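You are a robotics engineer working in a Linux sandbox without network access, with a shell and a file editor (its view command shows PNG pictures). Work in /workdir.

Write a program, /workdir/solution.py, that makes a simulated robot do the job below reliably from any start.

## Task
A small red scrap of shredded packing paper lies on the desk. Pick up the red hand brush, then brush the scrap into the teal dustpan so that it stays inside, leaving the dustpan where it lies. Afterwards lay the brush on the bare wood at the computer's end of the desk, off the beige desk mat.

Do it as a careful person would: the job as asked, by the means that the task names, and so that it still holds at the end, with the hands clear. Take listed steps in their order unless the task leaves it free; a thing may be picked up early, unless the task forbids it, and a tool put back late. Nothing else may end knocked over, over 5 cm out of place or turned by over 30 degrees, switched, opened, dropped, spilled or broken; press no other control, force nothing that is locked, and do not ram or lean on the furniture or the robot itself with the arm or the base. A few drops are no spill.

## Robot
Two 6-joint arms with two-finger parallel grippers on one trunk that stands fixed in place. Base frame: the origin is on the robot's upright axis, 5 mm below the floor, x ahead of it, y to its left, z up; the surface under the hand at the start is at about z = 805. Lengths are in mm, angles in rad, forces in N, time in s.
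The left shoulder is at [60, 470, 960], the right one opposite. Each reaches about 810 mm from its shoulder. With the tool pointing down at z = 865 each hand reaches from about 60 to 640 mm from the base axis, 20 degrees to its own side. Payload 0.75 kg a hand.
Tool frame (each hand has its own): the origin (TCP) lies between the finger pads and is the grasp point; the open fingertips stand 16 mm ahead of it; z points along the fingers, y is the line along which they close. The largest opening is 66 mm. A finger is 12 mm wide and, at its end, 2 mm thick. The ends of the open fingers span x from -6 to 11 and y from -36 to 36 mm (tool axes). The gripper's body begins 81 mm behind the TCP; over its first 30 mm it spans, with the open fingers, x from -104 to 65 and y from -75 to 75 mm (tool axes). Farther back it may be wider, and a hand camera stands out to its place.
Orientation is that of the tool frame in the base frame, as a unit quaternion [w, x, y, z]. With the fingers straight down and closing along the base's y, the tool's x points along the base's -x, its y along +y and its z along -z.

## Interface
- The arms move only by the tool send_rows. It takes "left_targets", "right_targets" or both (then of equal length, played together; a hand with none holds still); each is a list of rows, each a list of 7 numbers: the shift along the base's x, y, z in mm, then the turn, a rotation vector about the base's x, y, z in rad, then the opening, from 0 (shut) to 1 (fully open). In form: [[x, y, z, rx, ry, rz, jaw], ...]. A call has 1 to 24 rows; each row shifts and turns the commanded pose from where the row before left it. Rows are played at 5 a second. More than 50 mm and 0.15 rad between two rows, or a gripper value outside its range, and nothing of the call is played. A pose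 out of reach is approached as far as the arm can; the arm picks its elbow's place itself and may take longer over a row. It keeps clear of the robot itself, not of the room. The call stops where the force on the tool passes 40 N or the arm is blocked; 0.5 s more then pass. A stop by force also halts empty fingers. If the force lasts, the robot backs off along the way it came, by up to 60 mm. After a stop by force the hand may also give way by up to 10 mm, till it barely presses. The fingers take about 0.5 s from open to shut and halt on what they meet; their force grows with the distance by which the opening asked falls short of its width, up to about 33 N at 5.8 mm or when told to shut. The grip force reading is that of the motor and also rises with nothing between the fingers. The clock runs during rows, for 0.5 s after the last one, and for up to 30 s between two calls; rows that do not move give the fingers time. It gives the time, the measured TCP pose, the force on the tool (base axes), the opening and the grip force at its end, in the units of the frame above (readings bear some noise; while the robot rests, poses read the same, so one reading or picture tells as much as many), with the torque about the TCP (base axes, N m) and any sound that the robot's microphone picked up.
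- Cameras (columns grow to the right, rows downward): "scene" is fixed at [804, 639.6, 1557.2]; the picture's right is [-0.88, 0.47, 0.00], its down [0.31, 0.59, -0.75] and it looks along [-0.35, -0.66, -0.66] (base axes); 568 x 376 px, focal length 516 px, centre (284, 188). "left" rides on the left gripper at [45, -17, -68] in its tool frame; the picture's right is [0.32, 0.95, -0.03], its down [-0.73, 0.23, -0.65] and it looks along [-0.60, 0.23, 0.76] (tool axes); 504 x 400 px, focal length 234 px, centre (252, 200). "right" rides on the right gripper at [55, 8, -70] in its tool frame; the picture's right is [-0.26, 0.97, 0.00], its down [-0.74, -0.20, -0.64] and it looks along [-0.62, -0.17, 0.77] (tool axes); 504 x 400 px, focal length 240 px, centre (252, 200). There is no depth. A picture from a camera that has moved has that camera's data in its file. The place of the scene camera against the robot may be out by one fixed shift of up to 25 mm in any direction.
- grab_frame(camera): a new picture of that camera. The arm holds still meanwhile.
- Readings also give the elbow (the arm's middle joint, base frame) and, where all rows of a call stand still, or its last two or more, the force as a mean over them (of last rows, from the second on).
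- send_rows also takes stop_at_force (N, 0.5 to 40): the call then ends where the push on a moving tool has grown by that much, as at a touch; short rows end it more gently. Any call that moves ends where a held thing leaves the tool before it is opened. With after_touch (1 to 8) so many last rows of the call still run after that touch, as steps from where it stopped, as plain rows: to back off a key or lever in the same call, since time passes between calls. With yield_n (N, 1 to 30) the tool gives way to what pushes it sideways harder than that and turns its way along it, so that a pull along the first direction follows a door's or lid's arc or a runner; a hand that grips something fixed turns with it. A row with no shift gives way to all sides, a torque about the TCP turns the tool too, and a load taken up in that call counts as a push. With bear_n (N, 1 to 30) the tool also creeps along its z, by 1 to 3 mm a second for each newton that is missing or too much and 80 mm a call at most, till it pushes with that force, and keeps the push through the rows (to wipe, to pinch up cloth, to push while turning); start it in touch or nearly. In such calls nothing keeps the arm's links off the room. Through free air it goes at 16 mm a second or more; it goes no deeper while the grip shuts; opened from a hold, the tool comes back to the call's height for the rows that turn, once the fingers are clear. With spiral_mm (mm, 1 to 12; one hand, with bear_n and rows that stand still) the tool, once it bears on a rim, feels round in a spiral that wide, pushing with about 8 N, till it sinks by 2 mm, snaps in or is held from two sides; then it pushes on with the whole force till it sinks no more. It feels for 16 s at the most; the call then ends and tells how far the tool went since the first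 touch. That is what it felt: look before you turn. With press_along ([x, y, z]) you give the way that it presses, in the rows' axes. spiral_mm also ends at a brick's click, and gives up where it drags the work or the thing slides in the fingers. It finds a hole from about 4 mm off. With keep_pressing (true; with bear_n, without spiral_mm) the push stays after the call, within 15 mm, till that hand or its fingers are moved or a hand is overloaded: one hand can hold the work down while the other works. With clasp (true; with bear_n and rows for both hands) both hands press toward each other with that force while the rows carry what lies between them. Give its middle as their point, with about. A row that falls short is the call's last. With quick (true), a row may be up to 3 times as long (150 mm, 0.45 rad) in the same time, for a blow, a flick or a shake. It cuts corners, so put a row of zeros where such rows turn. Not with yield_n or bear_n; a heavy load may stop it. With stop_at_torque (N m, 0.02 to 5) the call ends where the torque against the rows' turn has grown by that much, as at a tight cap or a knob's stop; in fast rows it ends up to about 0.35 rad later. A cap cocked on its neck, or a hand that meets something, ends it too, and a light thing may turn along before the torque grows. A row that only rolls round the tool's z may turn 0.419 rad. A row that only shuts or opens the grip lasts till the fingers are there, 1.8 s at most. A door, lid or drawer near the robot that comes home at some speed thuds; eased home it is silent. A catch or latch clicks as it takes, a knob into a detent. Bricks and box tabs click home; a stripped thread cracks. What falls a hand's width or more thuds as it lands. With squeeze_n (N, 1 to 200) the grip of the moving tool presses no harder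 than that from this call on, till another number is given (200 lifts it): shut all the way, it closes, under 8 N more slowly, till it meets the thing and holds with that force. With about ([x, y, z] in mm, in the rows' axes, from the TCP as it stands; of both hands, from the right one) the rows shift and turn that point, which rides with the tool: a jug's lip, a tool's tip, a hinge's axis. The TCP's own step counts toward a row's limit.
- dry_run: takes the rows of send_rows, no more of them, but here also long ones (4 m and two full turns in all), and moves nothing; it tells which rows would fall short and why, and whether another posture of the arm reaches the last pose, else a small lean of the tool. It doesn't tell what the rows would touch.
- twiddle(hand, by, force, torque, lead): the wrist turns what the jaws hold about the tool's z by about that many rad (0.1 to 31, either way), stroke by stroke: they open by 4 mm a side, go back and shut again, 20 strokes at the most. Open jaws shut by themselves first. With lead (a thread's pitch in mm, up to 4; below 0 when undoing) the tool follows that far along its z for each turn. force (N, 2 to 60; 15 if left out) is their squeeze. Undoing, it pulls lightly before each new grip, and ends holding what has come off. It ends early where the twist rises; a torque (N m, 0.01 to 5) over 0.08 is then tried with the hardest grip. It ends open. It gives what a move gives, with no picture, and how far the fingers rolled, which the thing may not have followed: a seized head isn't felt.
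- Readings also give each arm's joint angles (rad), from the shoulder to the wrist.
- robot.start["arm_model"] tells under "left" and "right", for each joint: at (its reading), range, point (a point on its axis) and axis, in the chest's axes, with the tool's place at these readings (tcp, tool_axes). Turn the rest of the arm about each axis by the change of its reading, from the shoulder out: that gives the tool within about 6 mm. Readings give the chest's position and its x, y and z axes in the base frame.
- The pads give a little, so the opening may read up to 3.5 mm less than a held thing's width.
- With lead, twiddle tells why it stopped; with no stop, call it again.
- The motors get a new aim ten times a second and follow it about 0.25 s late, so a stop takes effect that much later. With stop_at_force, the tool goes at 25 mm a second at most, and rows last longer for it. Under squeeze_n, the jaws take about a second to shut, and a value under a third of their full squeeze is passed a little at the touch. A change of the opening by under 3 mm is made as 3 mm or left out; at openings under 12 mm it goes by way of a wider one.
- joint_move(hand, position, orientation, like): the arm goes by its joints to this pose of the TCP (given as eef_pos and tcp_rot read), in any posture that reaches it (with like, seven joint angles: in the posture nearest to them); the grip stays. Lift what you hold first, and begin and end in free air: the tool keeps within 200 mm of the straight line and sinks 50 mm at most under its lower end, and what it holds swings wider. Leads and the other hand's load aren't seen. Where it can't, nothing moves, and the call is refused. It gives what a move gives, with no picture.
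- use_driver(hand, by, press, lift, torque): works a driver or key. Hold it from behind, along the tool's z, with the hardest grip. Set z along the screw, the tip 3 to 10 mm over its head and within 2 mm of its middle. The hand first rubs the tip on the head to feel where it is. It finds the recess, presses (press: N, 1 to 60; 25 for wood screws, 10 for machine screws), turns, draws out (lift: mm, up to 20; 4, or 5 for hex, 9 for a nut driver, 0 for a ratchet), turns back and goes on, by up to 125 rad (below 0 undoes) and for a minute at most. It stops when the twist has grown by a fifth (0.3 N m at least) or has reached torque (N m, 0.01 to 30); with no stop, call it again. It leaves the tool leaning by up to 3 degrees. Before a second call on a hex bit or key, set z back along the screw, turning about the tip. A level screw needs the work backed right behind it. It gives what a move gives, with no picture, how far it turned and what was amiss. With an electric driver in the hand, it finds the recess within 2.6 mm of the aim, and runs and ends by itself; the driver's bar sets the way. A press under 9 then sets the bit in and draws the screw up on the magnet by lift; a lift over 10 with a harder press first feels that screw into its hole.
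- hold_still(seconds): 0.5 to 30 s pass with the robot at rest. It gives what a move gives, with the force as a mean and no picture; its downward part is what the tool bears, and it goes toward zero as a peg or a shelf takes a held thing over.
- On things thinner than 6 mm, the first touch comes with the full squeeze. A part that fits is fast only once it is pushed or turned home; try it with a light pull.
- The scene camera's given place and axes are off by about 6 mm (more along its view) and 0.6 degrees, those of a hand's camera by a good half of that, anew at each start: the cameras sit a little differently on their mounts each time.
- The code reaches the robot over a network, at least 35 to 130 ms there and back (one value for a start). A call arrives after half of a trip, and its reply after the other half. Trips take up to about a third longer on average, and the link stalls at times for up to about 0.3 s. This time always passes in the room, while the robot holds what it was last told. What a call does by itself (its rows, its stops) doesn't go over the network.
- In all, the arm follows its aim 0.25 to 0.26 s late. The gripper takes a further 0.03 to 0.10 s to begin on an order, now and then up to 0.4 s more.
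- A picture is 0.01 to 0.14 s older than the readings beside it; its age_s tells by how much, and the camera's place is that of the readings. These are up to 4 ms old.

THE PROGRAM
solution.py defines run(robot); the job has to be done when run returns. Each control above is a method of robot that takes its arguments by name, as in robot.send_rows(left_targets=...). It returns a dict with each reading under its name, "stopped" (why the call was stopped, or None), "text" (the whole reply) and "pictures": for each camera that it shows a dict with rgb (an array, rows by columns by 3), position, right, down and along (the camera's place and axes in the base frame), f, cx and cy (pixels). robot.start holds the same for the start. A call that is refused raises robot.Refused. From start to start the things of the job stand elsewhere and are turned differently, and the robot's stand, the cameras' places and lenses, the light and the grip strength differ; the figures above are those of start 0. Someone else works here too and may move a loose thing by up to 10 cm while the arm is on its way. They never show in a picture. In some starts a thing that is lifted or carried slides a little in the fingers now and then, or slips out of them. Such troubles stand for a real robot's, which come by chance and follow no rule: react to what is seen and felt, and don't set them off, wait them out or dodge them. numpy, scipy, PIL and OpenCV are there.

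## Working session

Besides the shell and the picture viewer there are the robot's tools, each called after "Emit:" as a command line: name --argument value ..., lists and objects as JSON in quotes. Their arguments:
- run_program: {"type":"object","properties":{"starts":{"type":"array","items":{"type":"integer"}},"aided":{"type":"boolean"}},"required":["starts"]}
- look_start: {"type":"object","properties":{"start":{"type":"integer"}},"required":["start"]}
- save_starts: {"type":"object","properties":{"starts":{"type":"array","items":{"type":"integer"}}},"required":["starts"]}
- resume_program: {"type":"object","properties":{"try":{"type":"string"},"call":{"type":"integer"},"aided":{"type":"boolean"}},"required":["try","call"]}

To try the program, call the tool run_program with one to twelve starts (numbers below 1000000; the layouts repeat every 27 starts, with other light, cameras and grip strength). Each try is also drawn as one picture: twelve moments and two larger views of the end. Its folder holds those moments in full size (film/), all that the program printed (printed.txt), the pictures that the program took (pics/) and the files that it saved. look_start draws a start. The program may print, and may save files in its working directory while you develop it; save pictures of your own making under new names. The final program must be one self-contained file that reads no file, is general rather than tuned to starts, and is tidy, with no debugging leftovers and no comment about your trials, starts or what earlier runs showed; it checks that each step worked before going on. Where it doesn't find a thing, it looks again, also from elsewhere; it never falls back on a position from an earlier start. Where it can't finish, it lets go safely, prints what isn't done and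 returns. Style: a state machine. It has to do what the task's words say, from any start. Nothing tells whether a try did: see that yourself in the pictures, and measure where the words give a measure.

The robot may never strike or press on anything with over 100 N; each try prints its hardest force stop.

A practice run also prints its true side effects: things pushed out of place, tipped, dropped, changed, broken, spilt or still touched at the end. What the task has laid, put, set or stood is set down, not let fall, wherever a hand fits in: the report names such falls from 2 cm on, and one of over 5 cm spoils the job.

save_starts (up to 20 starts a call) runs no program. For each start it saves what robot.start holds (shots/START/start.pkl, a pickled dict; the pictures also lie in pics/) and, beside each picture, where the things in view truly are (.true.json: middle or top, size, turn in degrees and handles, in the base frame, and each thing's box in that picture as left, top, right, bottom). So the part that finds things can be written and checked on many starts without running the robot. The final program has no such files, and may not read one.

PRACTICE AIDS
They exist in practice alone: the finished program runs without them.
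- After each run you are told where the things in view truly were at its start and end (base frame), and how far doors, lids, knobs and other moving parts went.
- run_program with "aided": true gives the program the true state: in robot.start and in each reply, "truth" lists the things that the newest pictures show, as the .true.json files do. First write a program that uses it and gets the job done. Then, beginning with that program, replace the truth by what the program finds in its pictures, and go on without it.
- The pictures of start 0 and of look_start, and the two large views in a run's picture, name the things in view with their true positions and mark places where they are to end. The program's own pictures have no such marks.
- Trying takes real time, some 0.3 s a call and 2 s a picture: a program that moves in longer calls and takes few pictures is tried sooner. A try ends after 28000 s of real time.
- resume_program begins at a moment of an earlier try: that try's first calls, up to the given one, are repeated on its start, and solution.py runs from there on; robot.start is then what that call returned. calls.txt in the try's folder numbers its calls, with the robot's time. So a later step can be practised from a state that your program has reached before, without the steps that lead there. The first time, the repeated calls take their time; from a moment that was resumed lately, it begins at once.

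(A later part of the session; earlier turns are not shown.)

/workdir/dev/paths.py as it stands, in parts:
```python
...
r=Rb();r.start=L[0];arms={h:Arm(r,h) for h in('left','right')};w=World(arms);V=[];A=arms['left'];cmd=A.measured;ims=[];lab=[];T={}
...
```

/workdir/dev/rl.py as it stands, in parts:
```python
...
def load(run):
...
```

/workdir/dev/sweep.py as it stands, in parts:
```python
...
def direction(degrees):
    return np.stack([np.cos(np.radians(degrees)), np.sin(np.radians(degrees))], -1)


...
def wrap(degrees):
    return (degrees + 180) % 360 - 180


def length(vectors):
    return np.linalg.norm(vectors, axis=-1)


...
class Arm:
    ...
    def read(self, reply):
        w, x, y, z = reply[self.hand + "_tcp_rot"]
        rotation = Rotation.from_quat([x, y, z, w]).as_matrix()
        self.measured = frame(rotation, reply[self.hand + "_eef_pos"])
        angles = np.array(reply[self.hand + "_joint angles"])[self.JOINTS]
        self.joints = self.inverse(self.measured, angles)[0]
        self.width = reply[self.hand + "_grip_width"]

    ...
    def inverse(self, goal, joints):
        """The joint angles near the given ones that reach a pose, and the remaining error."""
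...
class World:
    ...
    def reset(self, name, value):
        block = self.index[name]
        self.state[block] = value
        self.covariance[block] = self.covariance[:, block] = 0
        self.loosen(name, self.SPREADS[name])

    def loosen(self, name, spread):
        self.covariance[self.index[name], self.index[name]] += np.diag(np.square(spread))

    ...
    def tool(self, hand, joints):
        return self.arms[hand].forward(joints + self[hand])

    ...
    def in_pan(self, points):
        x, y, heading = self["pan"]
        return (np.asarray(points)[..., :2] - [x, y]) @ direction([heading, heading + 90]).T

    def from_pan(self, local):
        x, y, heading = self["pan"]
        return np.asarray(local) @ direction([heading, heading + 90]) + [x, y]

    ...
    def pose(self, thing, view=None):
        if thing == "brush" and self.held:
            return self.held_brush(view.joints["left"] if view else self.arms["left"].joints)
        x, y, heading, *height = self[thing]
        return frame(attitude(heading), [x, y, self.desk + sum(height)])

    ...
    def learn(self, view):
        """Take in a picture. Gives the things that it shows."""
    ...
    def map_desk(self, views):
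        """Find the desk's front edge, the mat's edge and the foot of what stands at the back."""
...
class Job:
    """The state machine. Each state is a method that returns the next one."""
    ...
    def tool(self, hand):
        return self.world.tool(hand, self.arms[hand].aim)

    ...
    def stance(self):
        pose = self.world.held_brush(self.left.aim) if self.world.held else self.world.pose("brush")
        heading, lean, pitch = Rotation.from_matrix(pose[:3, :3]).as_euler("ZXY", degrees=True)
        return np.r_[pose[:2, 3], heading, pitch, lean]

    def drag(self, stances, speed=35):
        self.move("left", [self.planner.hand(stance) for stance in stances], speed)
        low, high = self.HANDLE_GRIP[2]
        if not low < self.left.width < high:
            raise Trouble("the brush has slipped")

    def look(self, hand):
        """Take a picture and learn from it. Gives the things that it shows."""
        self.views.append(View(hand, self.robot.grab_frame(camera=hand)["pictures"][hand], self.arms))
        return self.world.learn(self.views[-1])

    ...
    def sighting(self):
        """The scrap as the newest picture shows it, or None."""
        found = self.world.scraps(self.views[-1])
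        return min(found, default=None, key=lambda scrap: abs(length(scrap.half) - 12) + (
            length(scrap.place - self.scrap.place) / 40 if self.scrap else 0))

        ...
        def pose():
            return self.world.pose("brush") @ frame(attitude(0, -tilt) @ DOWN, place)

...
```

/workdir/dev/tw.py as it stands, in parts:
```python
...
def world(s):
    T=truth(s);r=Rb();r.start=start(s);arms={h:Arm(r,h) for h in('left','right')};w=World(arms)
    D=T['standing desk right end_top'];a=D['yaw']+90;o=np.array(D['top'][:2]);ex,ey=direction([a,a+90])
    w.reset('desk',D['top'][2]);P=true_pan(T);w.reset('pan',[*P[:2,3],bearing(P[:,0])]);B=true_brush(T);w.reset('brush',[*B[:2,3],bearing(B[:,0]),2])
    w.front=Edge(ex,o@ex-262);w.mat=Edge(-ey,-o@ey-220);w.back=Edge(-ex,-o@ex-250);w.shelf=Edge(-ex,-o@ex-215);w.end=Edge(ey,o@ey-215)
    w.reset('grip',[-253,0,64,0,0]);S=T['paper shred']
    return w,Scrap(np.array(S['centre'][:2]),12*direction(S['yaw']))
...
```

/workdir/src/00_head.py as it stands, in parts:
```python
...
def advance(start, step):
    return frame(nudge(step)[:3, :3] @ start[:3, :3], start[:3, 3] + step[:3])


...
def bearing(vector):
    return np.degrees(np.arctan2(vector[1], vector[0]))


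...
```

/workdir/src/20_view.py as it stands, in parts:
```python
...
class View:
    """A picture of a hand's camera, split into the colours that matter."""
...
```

View /workdir/dev/m.png

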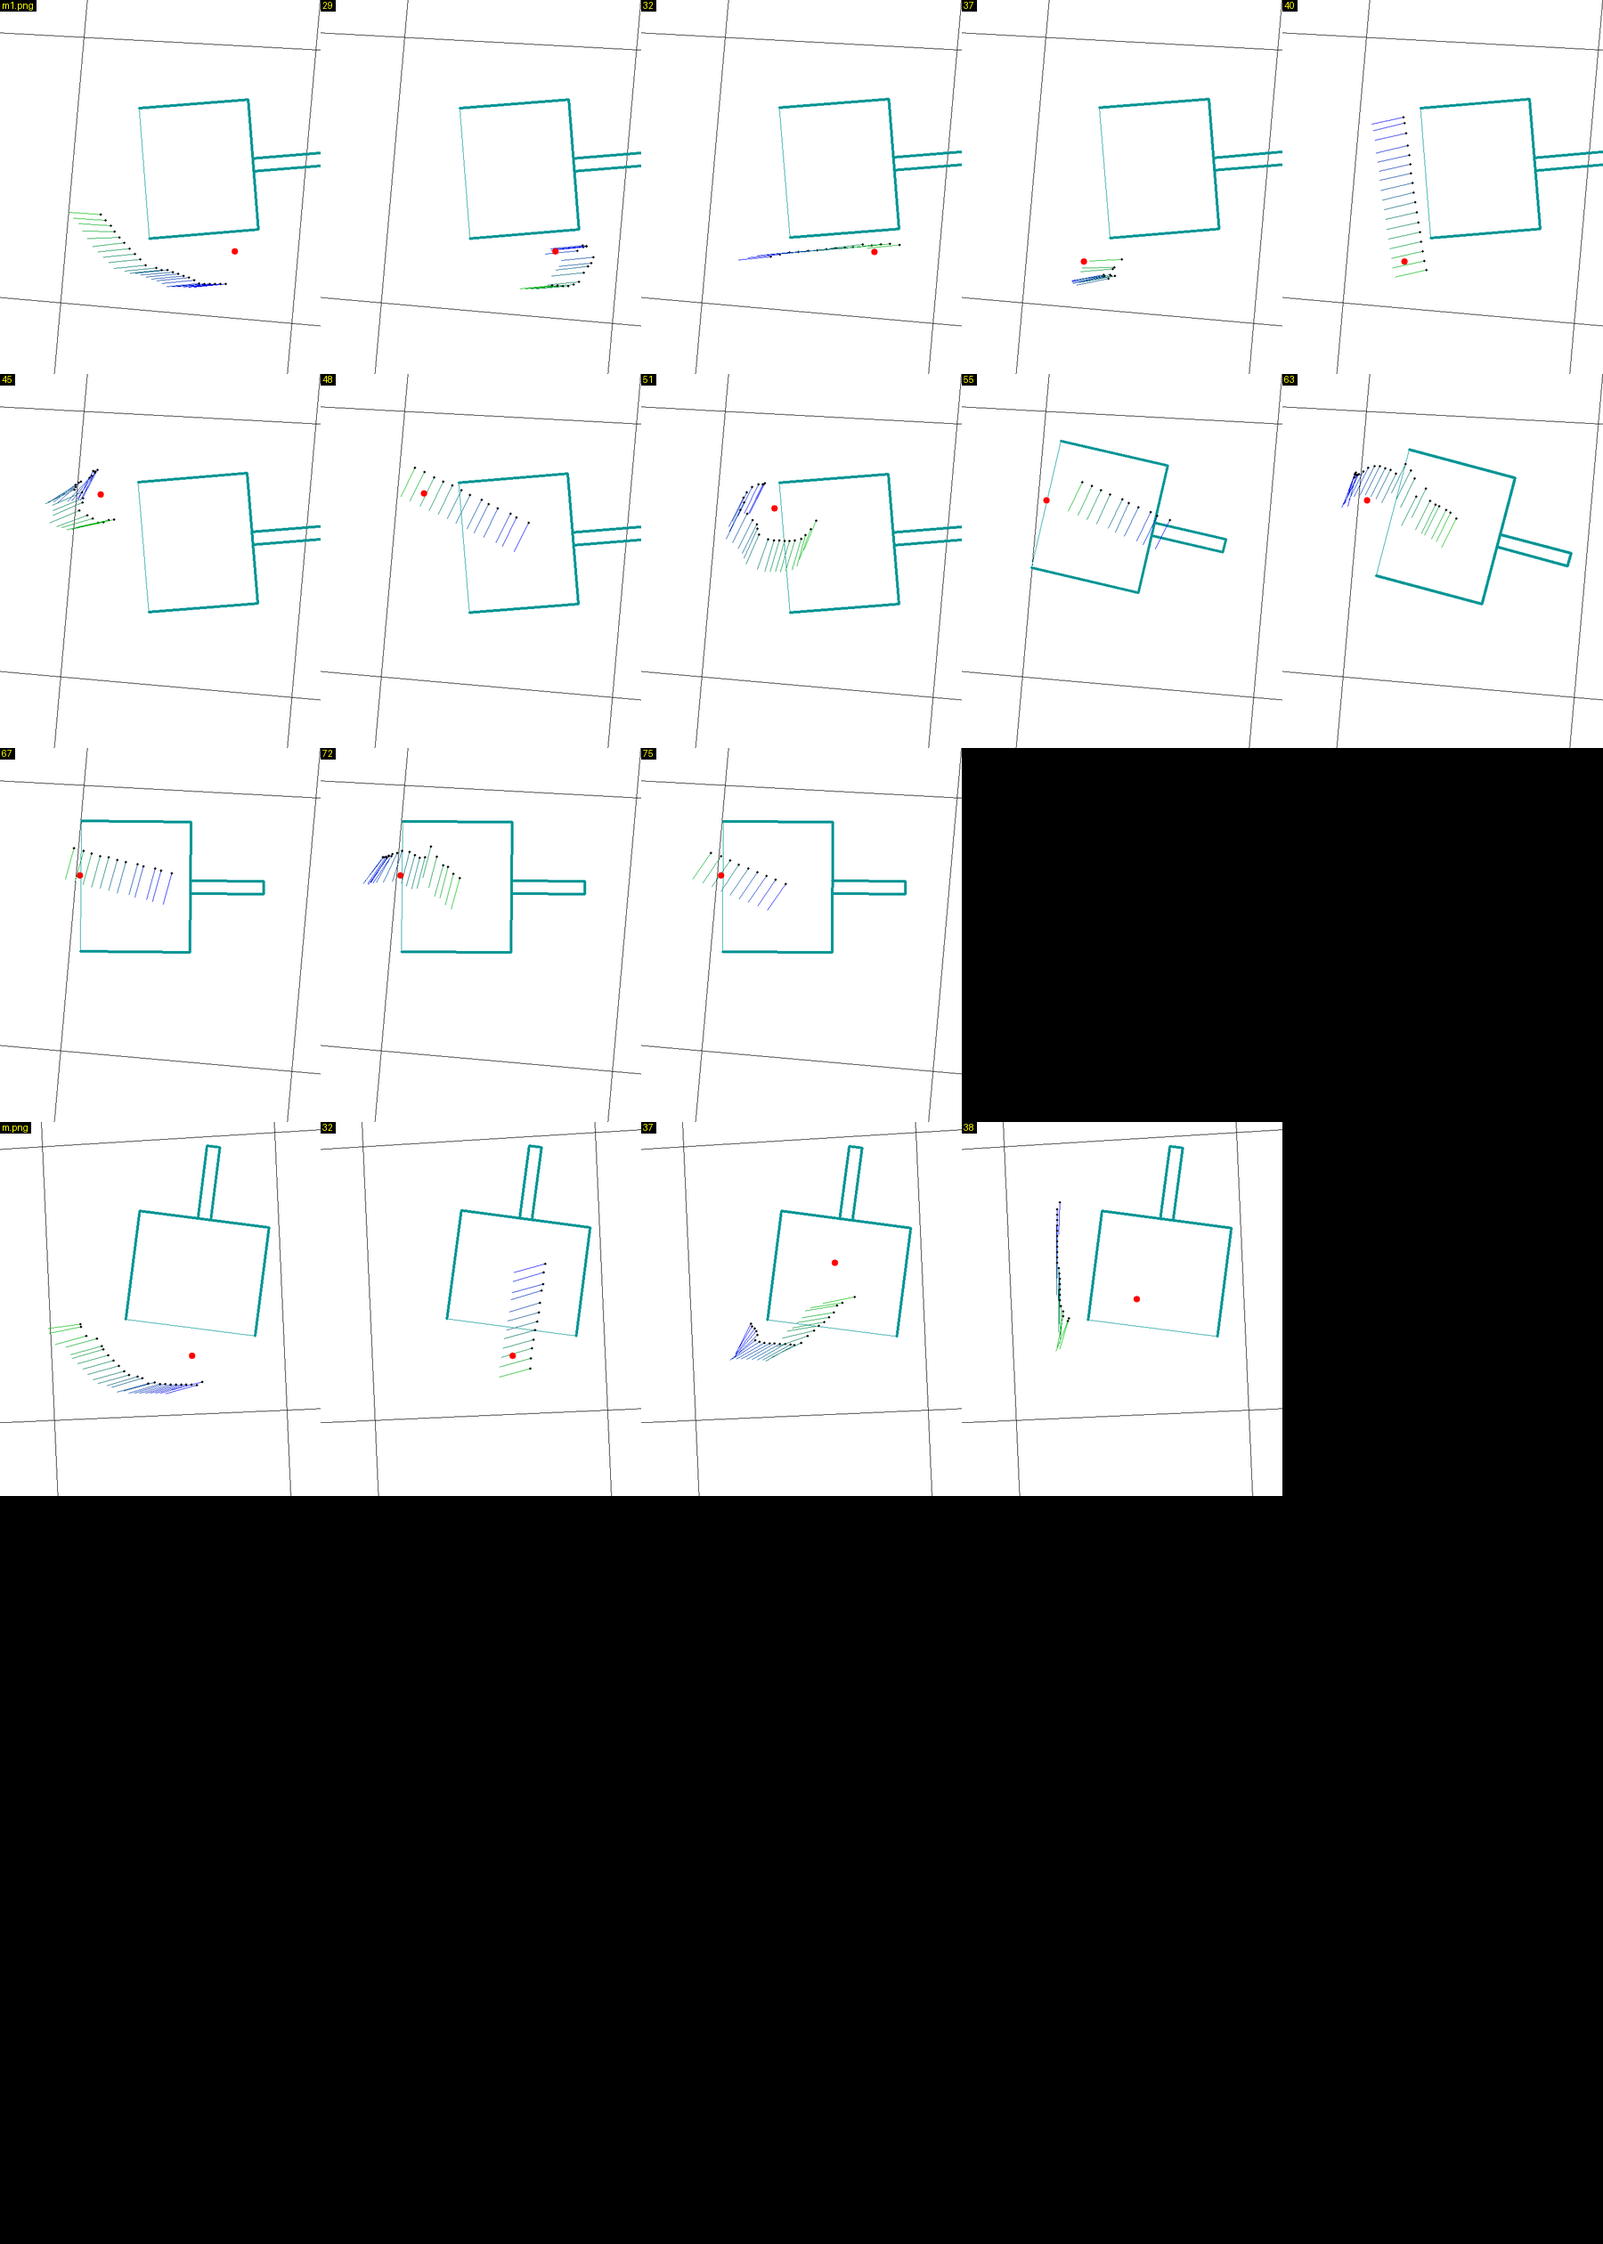

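```bash
cd /workdir && sed -n 34,48p runs/023_start8/calls.txt | cut -c1-110; for s in 2 16; do echo == $s; sed -n '/^FIND/,$p' runs/023_start$s/spy.txt | grep -v '^[A-Z]' | grep -v 'File\|~~\|\^' | sed 's/grip.*//' | head -n -4; done
cat > dev/again.py <<'E'
"rebuild a Job from the log of a run, at the moment that a resumed robot starts from"
import pickle,numpy as np
def rebuild(G,robot,run):
    globals().update({k:v for k,v in G.items() if not k.startswith('__') and k!='run'})
    L=pickle.load(open(f'/workdir/runs/{run}/log.pkl','rb'));now=robot.start
    class F: start=L[0]
    job=Job(F);w=job.world;A=job.left;closed=False
    for v in job.views: w.learn(v)
    for n,d in enumerate(L[1:],1):
        name,k=d['call']
        if 'pic' in d:
            job.views.append(View(d['cam'],d['pic'],job.arms));w.learn(job.views[-1])
            if w.mat: job.scrap=job.sighting() or job.scrap
            continue
        for h,a in job.arms.items():
            a.read(d)
            for row in k.get(h+'_targets',[]): a.command=advance(a.command,np.array(row[:6]));a.jaw=row[6]
            if d['stopped'] and h+'_targets' in k: a.command=a.measured
        if A.jaw==0 and not w.mat: w.map_desk(job.views)
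        if not w.held and 15<A.width<26:
            t=(np.linalg.inv(w.pose('brush'))@w.tool('left',A.joints))[:3,3];w.reset('grip',[t[0],0,t[2],0,0]);w.held=True
        if closed and A.jaw==1:
            if w.held: P=w.pose('brush');w.held=False;w.reset('brush',[*P[:2,3],bearing(P[:,0]),0])
            w.loosen('brush',[30,30,5,1])
        closed=A.jaw==0
        if abs(d['t']-now['t'])<.051: break
    else: raise SystemError('no such moment')
    for a in job.arms.values():
        a.robot=robot;a.aim=a.joints;e=a.inverse(a.command,a.joints)[0]-a.joints;a.trend=np.clip(e/a.PLAY,-1,1);a.bias=.5*(e-a.trend*a.PLAY)
    job.robot=robot;job.log=L[:n+1]
    return job
E
```

```text
34 58.1 s send_rows
35 58.1 s grab_frame
36 62.1 s send_rows
37 67.5 s send_rows
38 72.8 s send_rows
39 74.4 s send_rows
40 75.4 s send_rows
41 77.1 s send_rows
42 78.5 s send_rows
43 79.5 s send_rows
44 79.5 s grab_frame
== 2
    pic 27 r bp b(92 1.00 0.7) p(208 0.99 4.3) sc[378 -89 L23]
   -> S[378 -89]  TRUE S[376 -89 a37 t0] dpan[0 0 0] berr[2 0 z0 y-0.2] 
    plan 11.7 8.3s | phi88 h-40 p4 a-36 ->[300 -178] +4
   -> S[378 -89]  TRUE S[376 -89 a37 t0] dpan[0 0 0] berr[5 -2 z1 y-0.3] 
    pic 31 r bp b(40 0.61 0.4) p(159 0.97 2.9)
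   -> S[301 -175]  TRUE S[288 -190 a34 t0] dpan[0 0 0] berr[4 -1 z1 y-0.4] 
    pic 35 r bp b(157 0.92 1.6) p(161 0.98 0.6) sc[290 -190 L22]
   -> S[290 -190]  TRUE S[288 -190 a34 t0] dpan[0 0 0] berr[1 0 z1 y-0.1] 
    plan 10.3 7.9s | phi77 h-84 p8 a-27 ->[180 -178] +3
   -> S[290 -190]  TRUE S[288 -190 a34 t0] dpan[0 0 0] berr[1 3 z-3 y0.3] 
    pic 37 r bp b(43 0.83 2.7) p(162 0.99 0.4) sc[288 -189 L20]
   -> S[180 -178]  TRUE S[157 -172 a56 t0] dpan[0 0 0] berr[3 -1 z4 y0.6] 
    pic 42 r bp b(80 0.99 2.0) p(318 0.94 4.6) sc[159 -173 L23]
   -> S[159 -173]  TRUE S[157 -172 a56 t0] dpan[0 0 0] berr[3 0 z0 y0.3] 
    plan 8.4 9.6s | phi0 h-4 p12 a0 ->[-48 -160] +2
   -> S[159 -173]  TRUE S[157 -172 a56 t0] dpan[0 0 0] berr[0 -2 z0 y0.3] 
    pic 45 r bp b(102 0.87 1.7) p(246 0.94 2.0) sc[156 -175 L13]
   -> S[-49 -160]  TRUE S[157 -172 a56 t0] dpan[0 0 0] berr[4 -3 z-1 y0.4] 
    pic 49 r bp b(79 1.00 1.6) p(233 0.98 0.6)
    pic 51 r b b(43 0.91 0.7) p(30 1.00 1.7)
    pic 53 r bp b(62 0.91 0.5) p(177 0.98 2.3)
    pic 55 r bp b(102 0.87 1.4) p(92 0.98 0.6)
   TROUBLE the scrap is not in sight  TRUE S[-46 -158 a85 t0] dpan[0 0 0] berr[1 -3 z-1 y0.0]
    state = state()
== 16
    pic 27 r bp b(155 0.99 1.7) p(134 0.95 1.0) sc[344 -241 L22]
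   -> S[344 -241]  TRUE S[346 -239 a57 t0] dpan[0 0 0] berr[-3 -1 z3 y-0.1] 
    plan 13.9 7.2s | phi0 h-12 p12 a0 ->[65 -178] +3
   -> S[344 -241]  TRUE S[346 -239 a57 t0] dpan[0 0 0] berr[-3 -4 z-28 y-0.7] 
    pic 30 r p b(0 0.00 0.0) p(104 0.99 0.4) sc[344 -240 L20]
   -> S[65 -178]  TRUE S[67 -184 a77 t0] dpan[0 0 0] berr[1 -3 z2 y-0.0] 
    pic 35 r bp b(197 0.98 1.6) p(65 0.97 0.9) sc[64 -183 L18]
   -> S[64 -183]  TRUE S[67 -184 a77 t0] dpan[0 0 0] berr[-1 -2 z2 y-0.4] 
    plan 10.7 5.2s | phi0 h-20 p12 a0 ->[-30 -146] +2
   -> S[64 -183]  TRUE S[67 -184 a77 t0] dpan[0 0 0] berr[-3 -3 z1 y0.8] 
    pic 38 r b b(101 1.00 0.8) p(0 0.00 0.0) sc[65 -182 L20]
   -> S[-30 -146]  TRUE S[-26 -154 a69 t0] dpan[0 0 0] berr[-1 -1 z2 y0.6] 
    pic 42 r b b(115 0.99 1.2) p(0 0.00 0.0) sc[-28 -152 L19]
   -> S[-28 -152]  TRUE S[-26 -154 a69 t0] dpan[0 0 0] berr[0 0 z2 y-0.5] 
    plan 8.4 5.1s | phi-55 h-39 p20 a-17 ->[-16 -15] +1
   -> S[-28 -152]  TRUE S[-26 -154 a69 t0] dpan[0 0 0] berr[-3 0 z2 y0.5] 
    pic 45 r b b(33 0.74 1.6) p(0 0.00 0.0) sc[-28 -152 L22]
   -> S[-16 -15]  TRUE S[-22 -138 a63 t0] dpan[0 0 0] berr[2 -2 z1 y0.6] 
    pic 51 r bp b(196 1.00 3.7) p(177 0.83 1.9)
    pic 53 r bp b(100 0.96 1.5) p(97 0.94 0.7)
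    pic 55 r bp b(81 0.93 0.4) p(141 0.97 1.0)
    pic 57 r bp b(37 0.97 0.4) p(202 1.00 1.0)
   TROUBLE the scrap is not in sight  TRUE S[-22 -138 a63 t0] dpan[0 0 0] berr[1 0 z1 y0.3]
    state = state()
```

```bash
cd /workdir
cat > dev/ex.py <<'E'
"helpers for experiments on a rebuilt job"
import sys;sys.path.insert(0,'/workdir/dev')
import sweep,again
from sweep import *
np.set_printoptions(precision=1,suppress=True,linewidth=200)
T={}
class R:
    def __init__(s,r): s.r=r;s.start=r.start;s.Refused=r.Refused;s.note(r.start)
    def note(s,o):
        for t in o.get('truth') or []: T[t['name']+('_top' if 'top' in t else '')]=t
    def __getattr__(s,n):
        def g(**k): o=getattr(s.r,n)(**k);s.note(o);return o
        return g
i=lambda v:' '.join('%d'%round(float(k)) for k in np.ravel(v))
def P(): return np.r_[T['dustpan']['centre'][:2],T['dustpan']['yaw']]
def S():
    p=P();o=p[:2]+171.5*direction(p[2]);s=T['paper shred'];return np.r_[(s['centre'][:2]-o)@direction([p[2]+180,p[2]+270]).T,(s['yaw']-p[2])%180,s['tilt']]
def begin(robot,run):
    job=again.rebuild(vars(sweep),R(robot),run)
    for d in job.log: job.robot.note(d)
    return job
def st(job,u,v,h,p,l): return np.r_[job.world.from_pan([u,v]),h,p,l]
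E
cat > solution.py <<'E'
import sys;sys.path.insert(0,'/workdir/dev')
from ex import *
def run(robot):
    j=begin(robot,'023_start8');h=-76
    for p,l,v,sp in((-3,0,-40,15),(-3,15,-40,15),(4,20,-40,15),(4,0,-40,15),(15,40,-40,15),(15,25,-40,15),(25,30,-40,15),(15,0,-40,15),(15,0,40,15),(15,-20,-40,15),(28,0,40,15)):
        a=P();j.drag([st(j,80,-40,h,p,l)],20);b=P();o=[]
        for f in(.4,.7,1):
            j.drag([st(j,80-100*f,-40+(v+40)*f,h,p,l)],sp);o.append(i(wrap(P()-b)))
        c=P()
        if length(c[:2]-a[:2])>35: print(p,l,v,'DRAG',o);break
        j.drag([st(j,-30,-40,h,4,0),st(j,-30,-40,h,4,-20)]);j.drag([st(j,90,-40,h,4,-20)],18);j.drag([st(j,80,-40,h,4,0)])
        print(p,l,v,'prep',i(wrap(b-a)),'exit',o,'entry',i(wrap(P()-c)));j.look('right')
E
```

```text
(no output)
```

Emit:
resume_program --try "023_start8" --call 35 --aided true

```text
start 8: the program ran to its end; ended at 164 s after 84 calls; force stops 0; side effects: dustpan was pushed out of place; hand brush is still touched; picture: runs/024_start8/film.png
truly, at the start (base frame, mm): hand brush middle [465.0, 195.0, 848.0], turned -87.0 degrees; paper shred middle [413.0, -109.0, 807.0], turned -151.0 degrees; dustpan top [602.0, -123.0, 811.0], turned 173.0 degrees; standing desk right end top [566.0, -61.0, 806.0], turned -87.0 degrees; desk sitting height button middle [304.0, -176.0, 743.0], slid to -0.0 (shut 0.0, open 2.0); desk standing height button middle [305.0, -205.0, 743.0], slid to -0.0 (shut 0.0, open 2.0); desk down button middle [303.0, -147.0, 743.0], slid to -0.0 (shut 0.0, open 2.0); desk up button middle [302.0, -118.0, 743.0], slid to -0.0 (shut 0.0, open 2.0); mouse middle [611.0, 323.0, 829.0], turned -99.0 degrees; computer glass door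 middle [579.0, -450.0, 931.0], turned to 0.0 degrees (shut 0.0, open 100.0); dustpan middle [639.0, -128.0, 837.0], turned 173.0 degrees
truly, at the end (base frame, mm): hand brush middle [402.0, 43.0, 908.0], turned -75.0 degrees; paper shred middle [507.0, -84.0, 812.0], turned -85.0 degrees; dustpan top [506.0, -98.0, 811.0], turned 159.0 degrees; standing desk right end top [566.0, -61.0, 806.0], turned -87.0 degrees; dustpan middle [542.0, -112.0, 838.0], turned 159.0 degrees; mouse middle [611.0, 323.0, 829.0], turned -99.0 degrees; computer glass door middle [579.0, -450.0, 931.0], turned to 0.0 degrees (shut 0.0, open 100.0); desk keyboard second control key middle [594.0, 469.0, 836.0], slid to -0.0 (shut 0.0, open 4.0); desk keyboard menu key middle [592.0, 492.0, 836.0], slid to -0.0 (shut 0.0, open 4.0); desk keyboard second shift key middle [612.0, 484.0, 836.0], slid to -0.0 (shut 0.0, open 4.0)
truly, parts that move: desk sitting height button slides from 0 (shut) to 2 (open) mm: -0 at the start, -0 to -0 on the way, -0 at the end; desk standing height button slides from 0 (shut) to 2 (open) mm: -0 at the start, -0 to -0 on the way, -0 at the end; desk down button slides from 0 (shut) to 2 (open) mm: -0 at the start, -0 to -0 on the way, -0 at the end; desk up button slides from 0 (shut) to 2 (open) mm: -0 at the start, -0 to -0 on the way, -0 at the end; computer glass door turns from 0 (shut) to 100 (open) degrees: 0 at the start, 0 to 0 on the way, 0 at the end; desk keyboard second control key slides from 0 (shut) to 4 (open) mm: -0 at the start, -0 to -0 on the way, -0 at the end; desk keyboard menu key slides from 0 (shut) to 4 (open) mm: -0 at the start, -0 to -0 on the way, -0 at the end; desk keyboard second shift key slides from 0 (shut) to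 4 (open) mm: -0 at the start, -0 to -0 on the way, -0 at the end
-3 0 -40 prep 0 0 0 exit ['0 0 0', '0 0 0', '0 0 0'] entry 0 0 0
-3 15 -40 prep 0 0 0 exit ['0 0 0', '0 0 0', '0 0 0'] entry 0 0 0
4 20 -40 prep 0 0 0 exit ['0 0 0', '0 0 0', '0 0 0'] entry 0 0 0
4 0 -40 prep 0 0 0 exit ['0 0 0', '0 0 0', '0 0 0'] entry 0 0 0
15 40 -40 prep 0 0 0 exit ['0 0 0', '0 0 0', '0 0 0'] entry 0 0 0
15 25 -40 prep 0 0 0 exit ['0 0 0', '0 0 0', '0 0 0'] entry 0 0 0
25 30 -40 prep 0 0 0 exit ['0 0 0', '0 0 0', '0 0 0'] entry 0 0 0
15 0 -40 prep 0 0 0 exit ['0 0 0', '-4 1 -1', '-33 0 -3'] entry -1 0 0
15 0 40 prep 0 0 0 exit ['0 0 0', '0 0 0', '0 0 0'] entry 0 0 0
15 -20 -40 prep 0 0 0 exit ['0 0 0', '-16 -4 -4', '-33 -6 -8'] entry 0 0 0
28 0 40 DRAG ['0 0 0', '0 0 0', '-30 22 -3']
```

```bash
cd /workdir
cat > solution.py <<'E'
import sys;sys.path.insert(0,'/workdir/dev')
from ex import *
def run(robot):
    j=begin(robot,'023_start8');ax=j.world['pan'][2];rng=np.random.default_rng(1);out=[]
    def tip(s,h,a,du): return s[:2]-a*direction(h)+[du,0]
    def cur(): return j.world.in_pan(j.stance())
    def back(h):
        s=S();c=cur();v=s[1]+45
        if s[0]>-14:
            t=tip(s,h,-22,32);j.drag([st(j,c[0],v,ax+h,4,0),st(j,t[0],v,ax+h,4,0),st(j,*t,ax+h,4,0),st(j,*t,ax+h,4,20)])
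            j.drag([st(j,-28+t[0]-32-s[0],t[1]+np.clip(-40-s[1],-12,12),ax+h,4,20)],18);j.drag([st(j,*(cur()+[25,0]),ax+h,4,0)])
    trials=[(p,a,l,sp) for p,a in((3,-18),(3,-34),(8,-12),(8,-20),(8,-30),(14,-10),(14,-20),(20,-8),(20,-16)) for l,sp in((20,18),(20,45),(8,18),(32,18))]
    for k in rng.permutation(len(trials)):
        p,a,l,sp=trials[k];h=-88;s=S();c=cur();v=s[1]+45;t=tip(s,h,a,-36);P0=P()
        if abs(s[1])>95 or s[0]>40 or s[0]<-100: print('lost',s);break
        j.drag([st(j,c[0],v,ax+h,4,0),st(j,t[0],v,ax+h,4,0),st(j,*t,ax+h,4,0),st(j,*t,ax+h,-1,0),st(j,*t,ax+h,-1,0),st(j,*t,ax+h,p,-l)]);s0=S()
        j.drag([st(j,22+(p>10)*12,t[1],ax+h,p,-l)],sp);s1=S()
        if s1[0]<5: j.drag([st(j,50,t[1],ax+h,p,-l)],sp);j.drag([st(j,50,t[1],ax+h,4,-l)]) if S()[0]<5 else 0
        s2=S()
        if s2[0]>=5: j.drag([st(j,s2[0]-40,t[1],ax+h,p,0)])
        out.append(((p,a,l,sp),'OK  ' if s2[0]>5 else 'FAIL',i(s0),'|',i(s1),'|',i(s2[:1]),'pan',i(wrap(P()-P0))))
        open('res.txt','w').write('\n'.join(' '.join(map(str,o)) for o in sorted(out)))
        for _ in range(2): back(-88)
        if length(P()-P0)>2: j.look('right')
E
```

```text
(no output)
```

Emit:
resume_program --try "023_start8" --call 30 --aided true

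```text
start 8: the program crashed; ended at 108 s after 31 calls; force stops 0; side effects: dustpan was pushed out of place; hand brush is still touched; picture: runs/025_start8/film.png
truly, at the start (base frame, mm): hand brush middle [465.0, 195.0, 848.0], turned -87.0 degrees; paper shred middle [413.0, -109.0, 807.0], turned -151.0 degrees; dustpan top [602.0, -123.0, 811.0], turned 173.0 degrees; standing desk right end top [566.0, -61.0, 806.0], turned -87.0 degrees; desk sitting height button middle [304.0, -176.0, 743.0], slid to -0.0 (shut 0.0, open 2.0); desk standing height button middle [305.0, -205.0, 743.0], slid to -0.0 (shut 0.0, open 2.0); desk down button middle [303.0, -147.0, 743.0], slid to -0.0 (shut 0.0, open 2.0); desk up button middle [302.0, -118.0, 743.0], slid to -0.0 (shut 0.0, open 2.0); mouse middle [611.0, 323.0, 829.0], turned -99.0 degrees; computer glass door middle [579.0, -450.0, 931.0], turned to 0.0 degrees (shut 0.0, open 100.0); dustpan middle [639.0, -128.0, 837.0], turned 173.0 degrees
truly, at the end (base frame, mm): hand brush middle [473.0, 1.0, 844.0], turned -93.0 degrees; paper shred middle [474.0, -224.0, 808.0], turned -77.0 degrees; standing desk right end top [566.0, -61.0, 806.0], turned -87.0 degrees; mouse middle [611.0, 323.0, 829.0], turned -99.0 degrees; dustpan middle [648.0, -182.0, 838.0], turned -171.0 degrees; desk keyboard second control key middle [594.0, 469.0, 836.0], slid to -0.0 (shut 0.0, open 4.0); desk keyboard second shift key middle [612.0, 484.0, 836.0], slid to -0.0 (shut 0.0, open 4.0); spare keyboard middle [830.0, 301.0, 896.0], turned -87.0 degrees; desk keyboard menu key middle [592.0, 492.0, 836.0], slid to -0.0 (shut 0.0, open 4.0); desk keyboard enter key middle [631.0,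 481.0, 835.0], slid to -0.0 (shut 0.0, open 4.0); desk keyboard backslash key middle [651.0, 475.0, 836.0], slid to -0.0 (shut 0.0, open 4.0); desk keyboard backspace key middle [669.0, 482.0, 836.0], slid to -0.0 (shut 0.0, open 4.0); desk keyboard function key middle [590.0, 516.0, 836.0], slid to -0.0 (shut 0.0, open 4.0); desk keyboard close-bracket key middle [649.0, 499.0, 836.0], slid to -0.0 (shut 0.0, open 4.0); desk keyboard quote key middle [629.0, 512.0, 835.0], slid to -0.0 (shut 0.0, open 4.0); desk keyboard slash key middle [609.0, 520.0, 836.0], slid to -0.0 (shut 0.0, open 4.0)
truly, parts that move: desk sitting height button slides from 0 (shut) to 2 (open) mm: -0 at the start, -0 to -0 on the way, -0 at the end; desk standing height button slides from 0 (shut) to 2 (open) mm: -0 at the start, -0 to -0 on the way, -0 at the end; desk down button slides from 0 (shut) to 2 (open) mm: -0 at the start, -0 to -0 on the way, -0 at the end; desk up button slides from 0 (shut) to 2 (open) mm: -0 at the start, -0 to -0 on the way, -0 at the end; computer glass door turns from 0 (shut) to 100 (open) degrees: 0 at the start, 0 to 0 on the way, 0 at the end; desk keyboard second control key slides from 0 (shut) to 4 (open) mm: -0 at the start, -0 to -0 on the way, -0 at the end; desk keyboard menu key slides from 0 (shut) to 4 (open) mm: -0 at the start, -0 to -0 on the way, -0 at the end; desk keyboard second shift key slides from 0 (shut) to 4 (open) mm: -0 at the start, -0 to -0 on the way, -0 at the end
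Traceback (most recent call last):
  File "solution.py", line 17, in run
    j.drag([st(j,22+(p>10)*12,t[1],ax+h,p,-l)],sp);s1=S()
    ~~~~~~^^^^^^^^^^^^^^^^^^^^^^^^^^^^^^^^^^^^^^^^
  File "/workdir/dev/sweep.py", line 898, in drag
    self.move("left", [self.planner.hand(stance) for stance in stances], speed)
    ~~~~~~~~~^^^^^^^^^^^^^^^^^^^^^^^^^^^^^^^^^^^^^^^^^^^^^^^^^^^^^^^^^^^^^^^^^^
  File "/workdir/dev/sweep.py", line 880, in move
    raise Trouble(f"a pose is out of the {hand} arm's reach")
sweep.Trouble: a pose is out of the left arm's reach
```

```bash
cd /workdir; cat runs/025_start8/res.txt
```

```text
(3, -34, 8, 18) OK   -55 -9 36 0 | 20 -17 80 10 | 20 pan 0 0 0
(3, -18, 20, 18) OK   16 -8 91 10 | 17 -8 91 10 | 17 pan 0 0 0
(8, -12, 20, 45) OK   9 -19 93 10 | 10 -19 93 10 | 10 pan 7 4 -5
```

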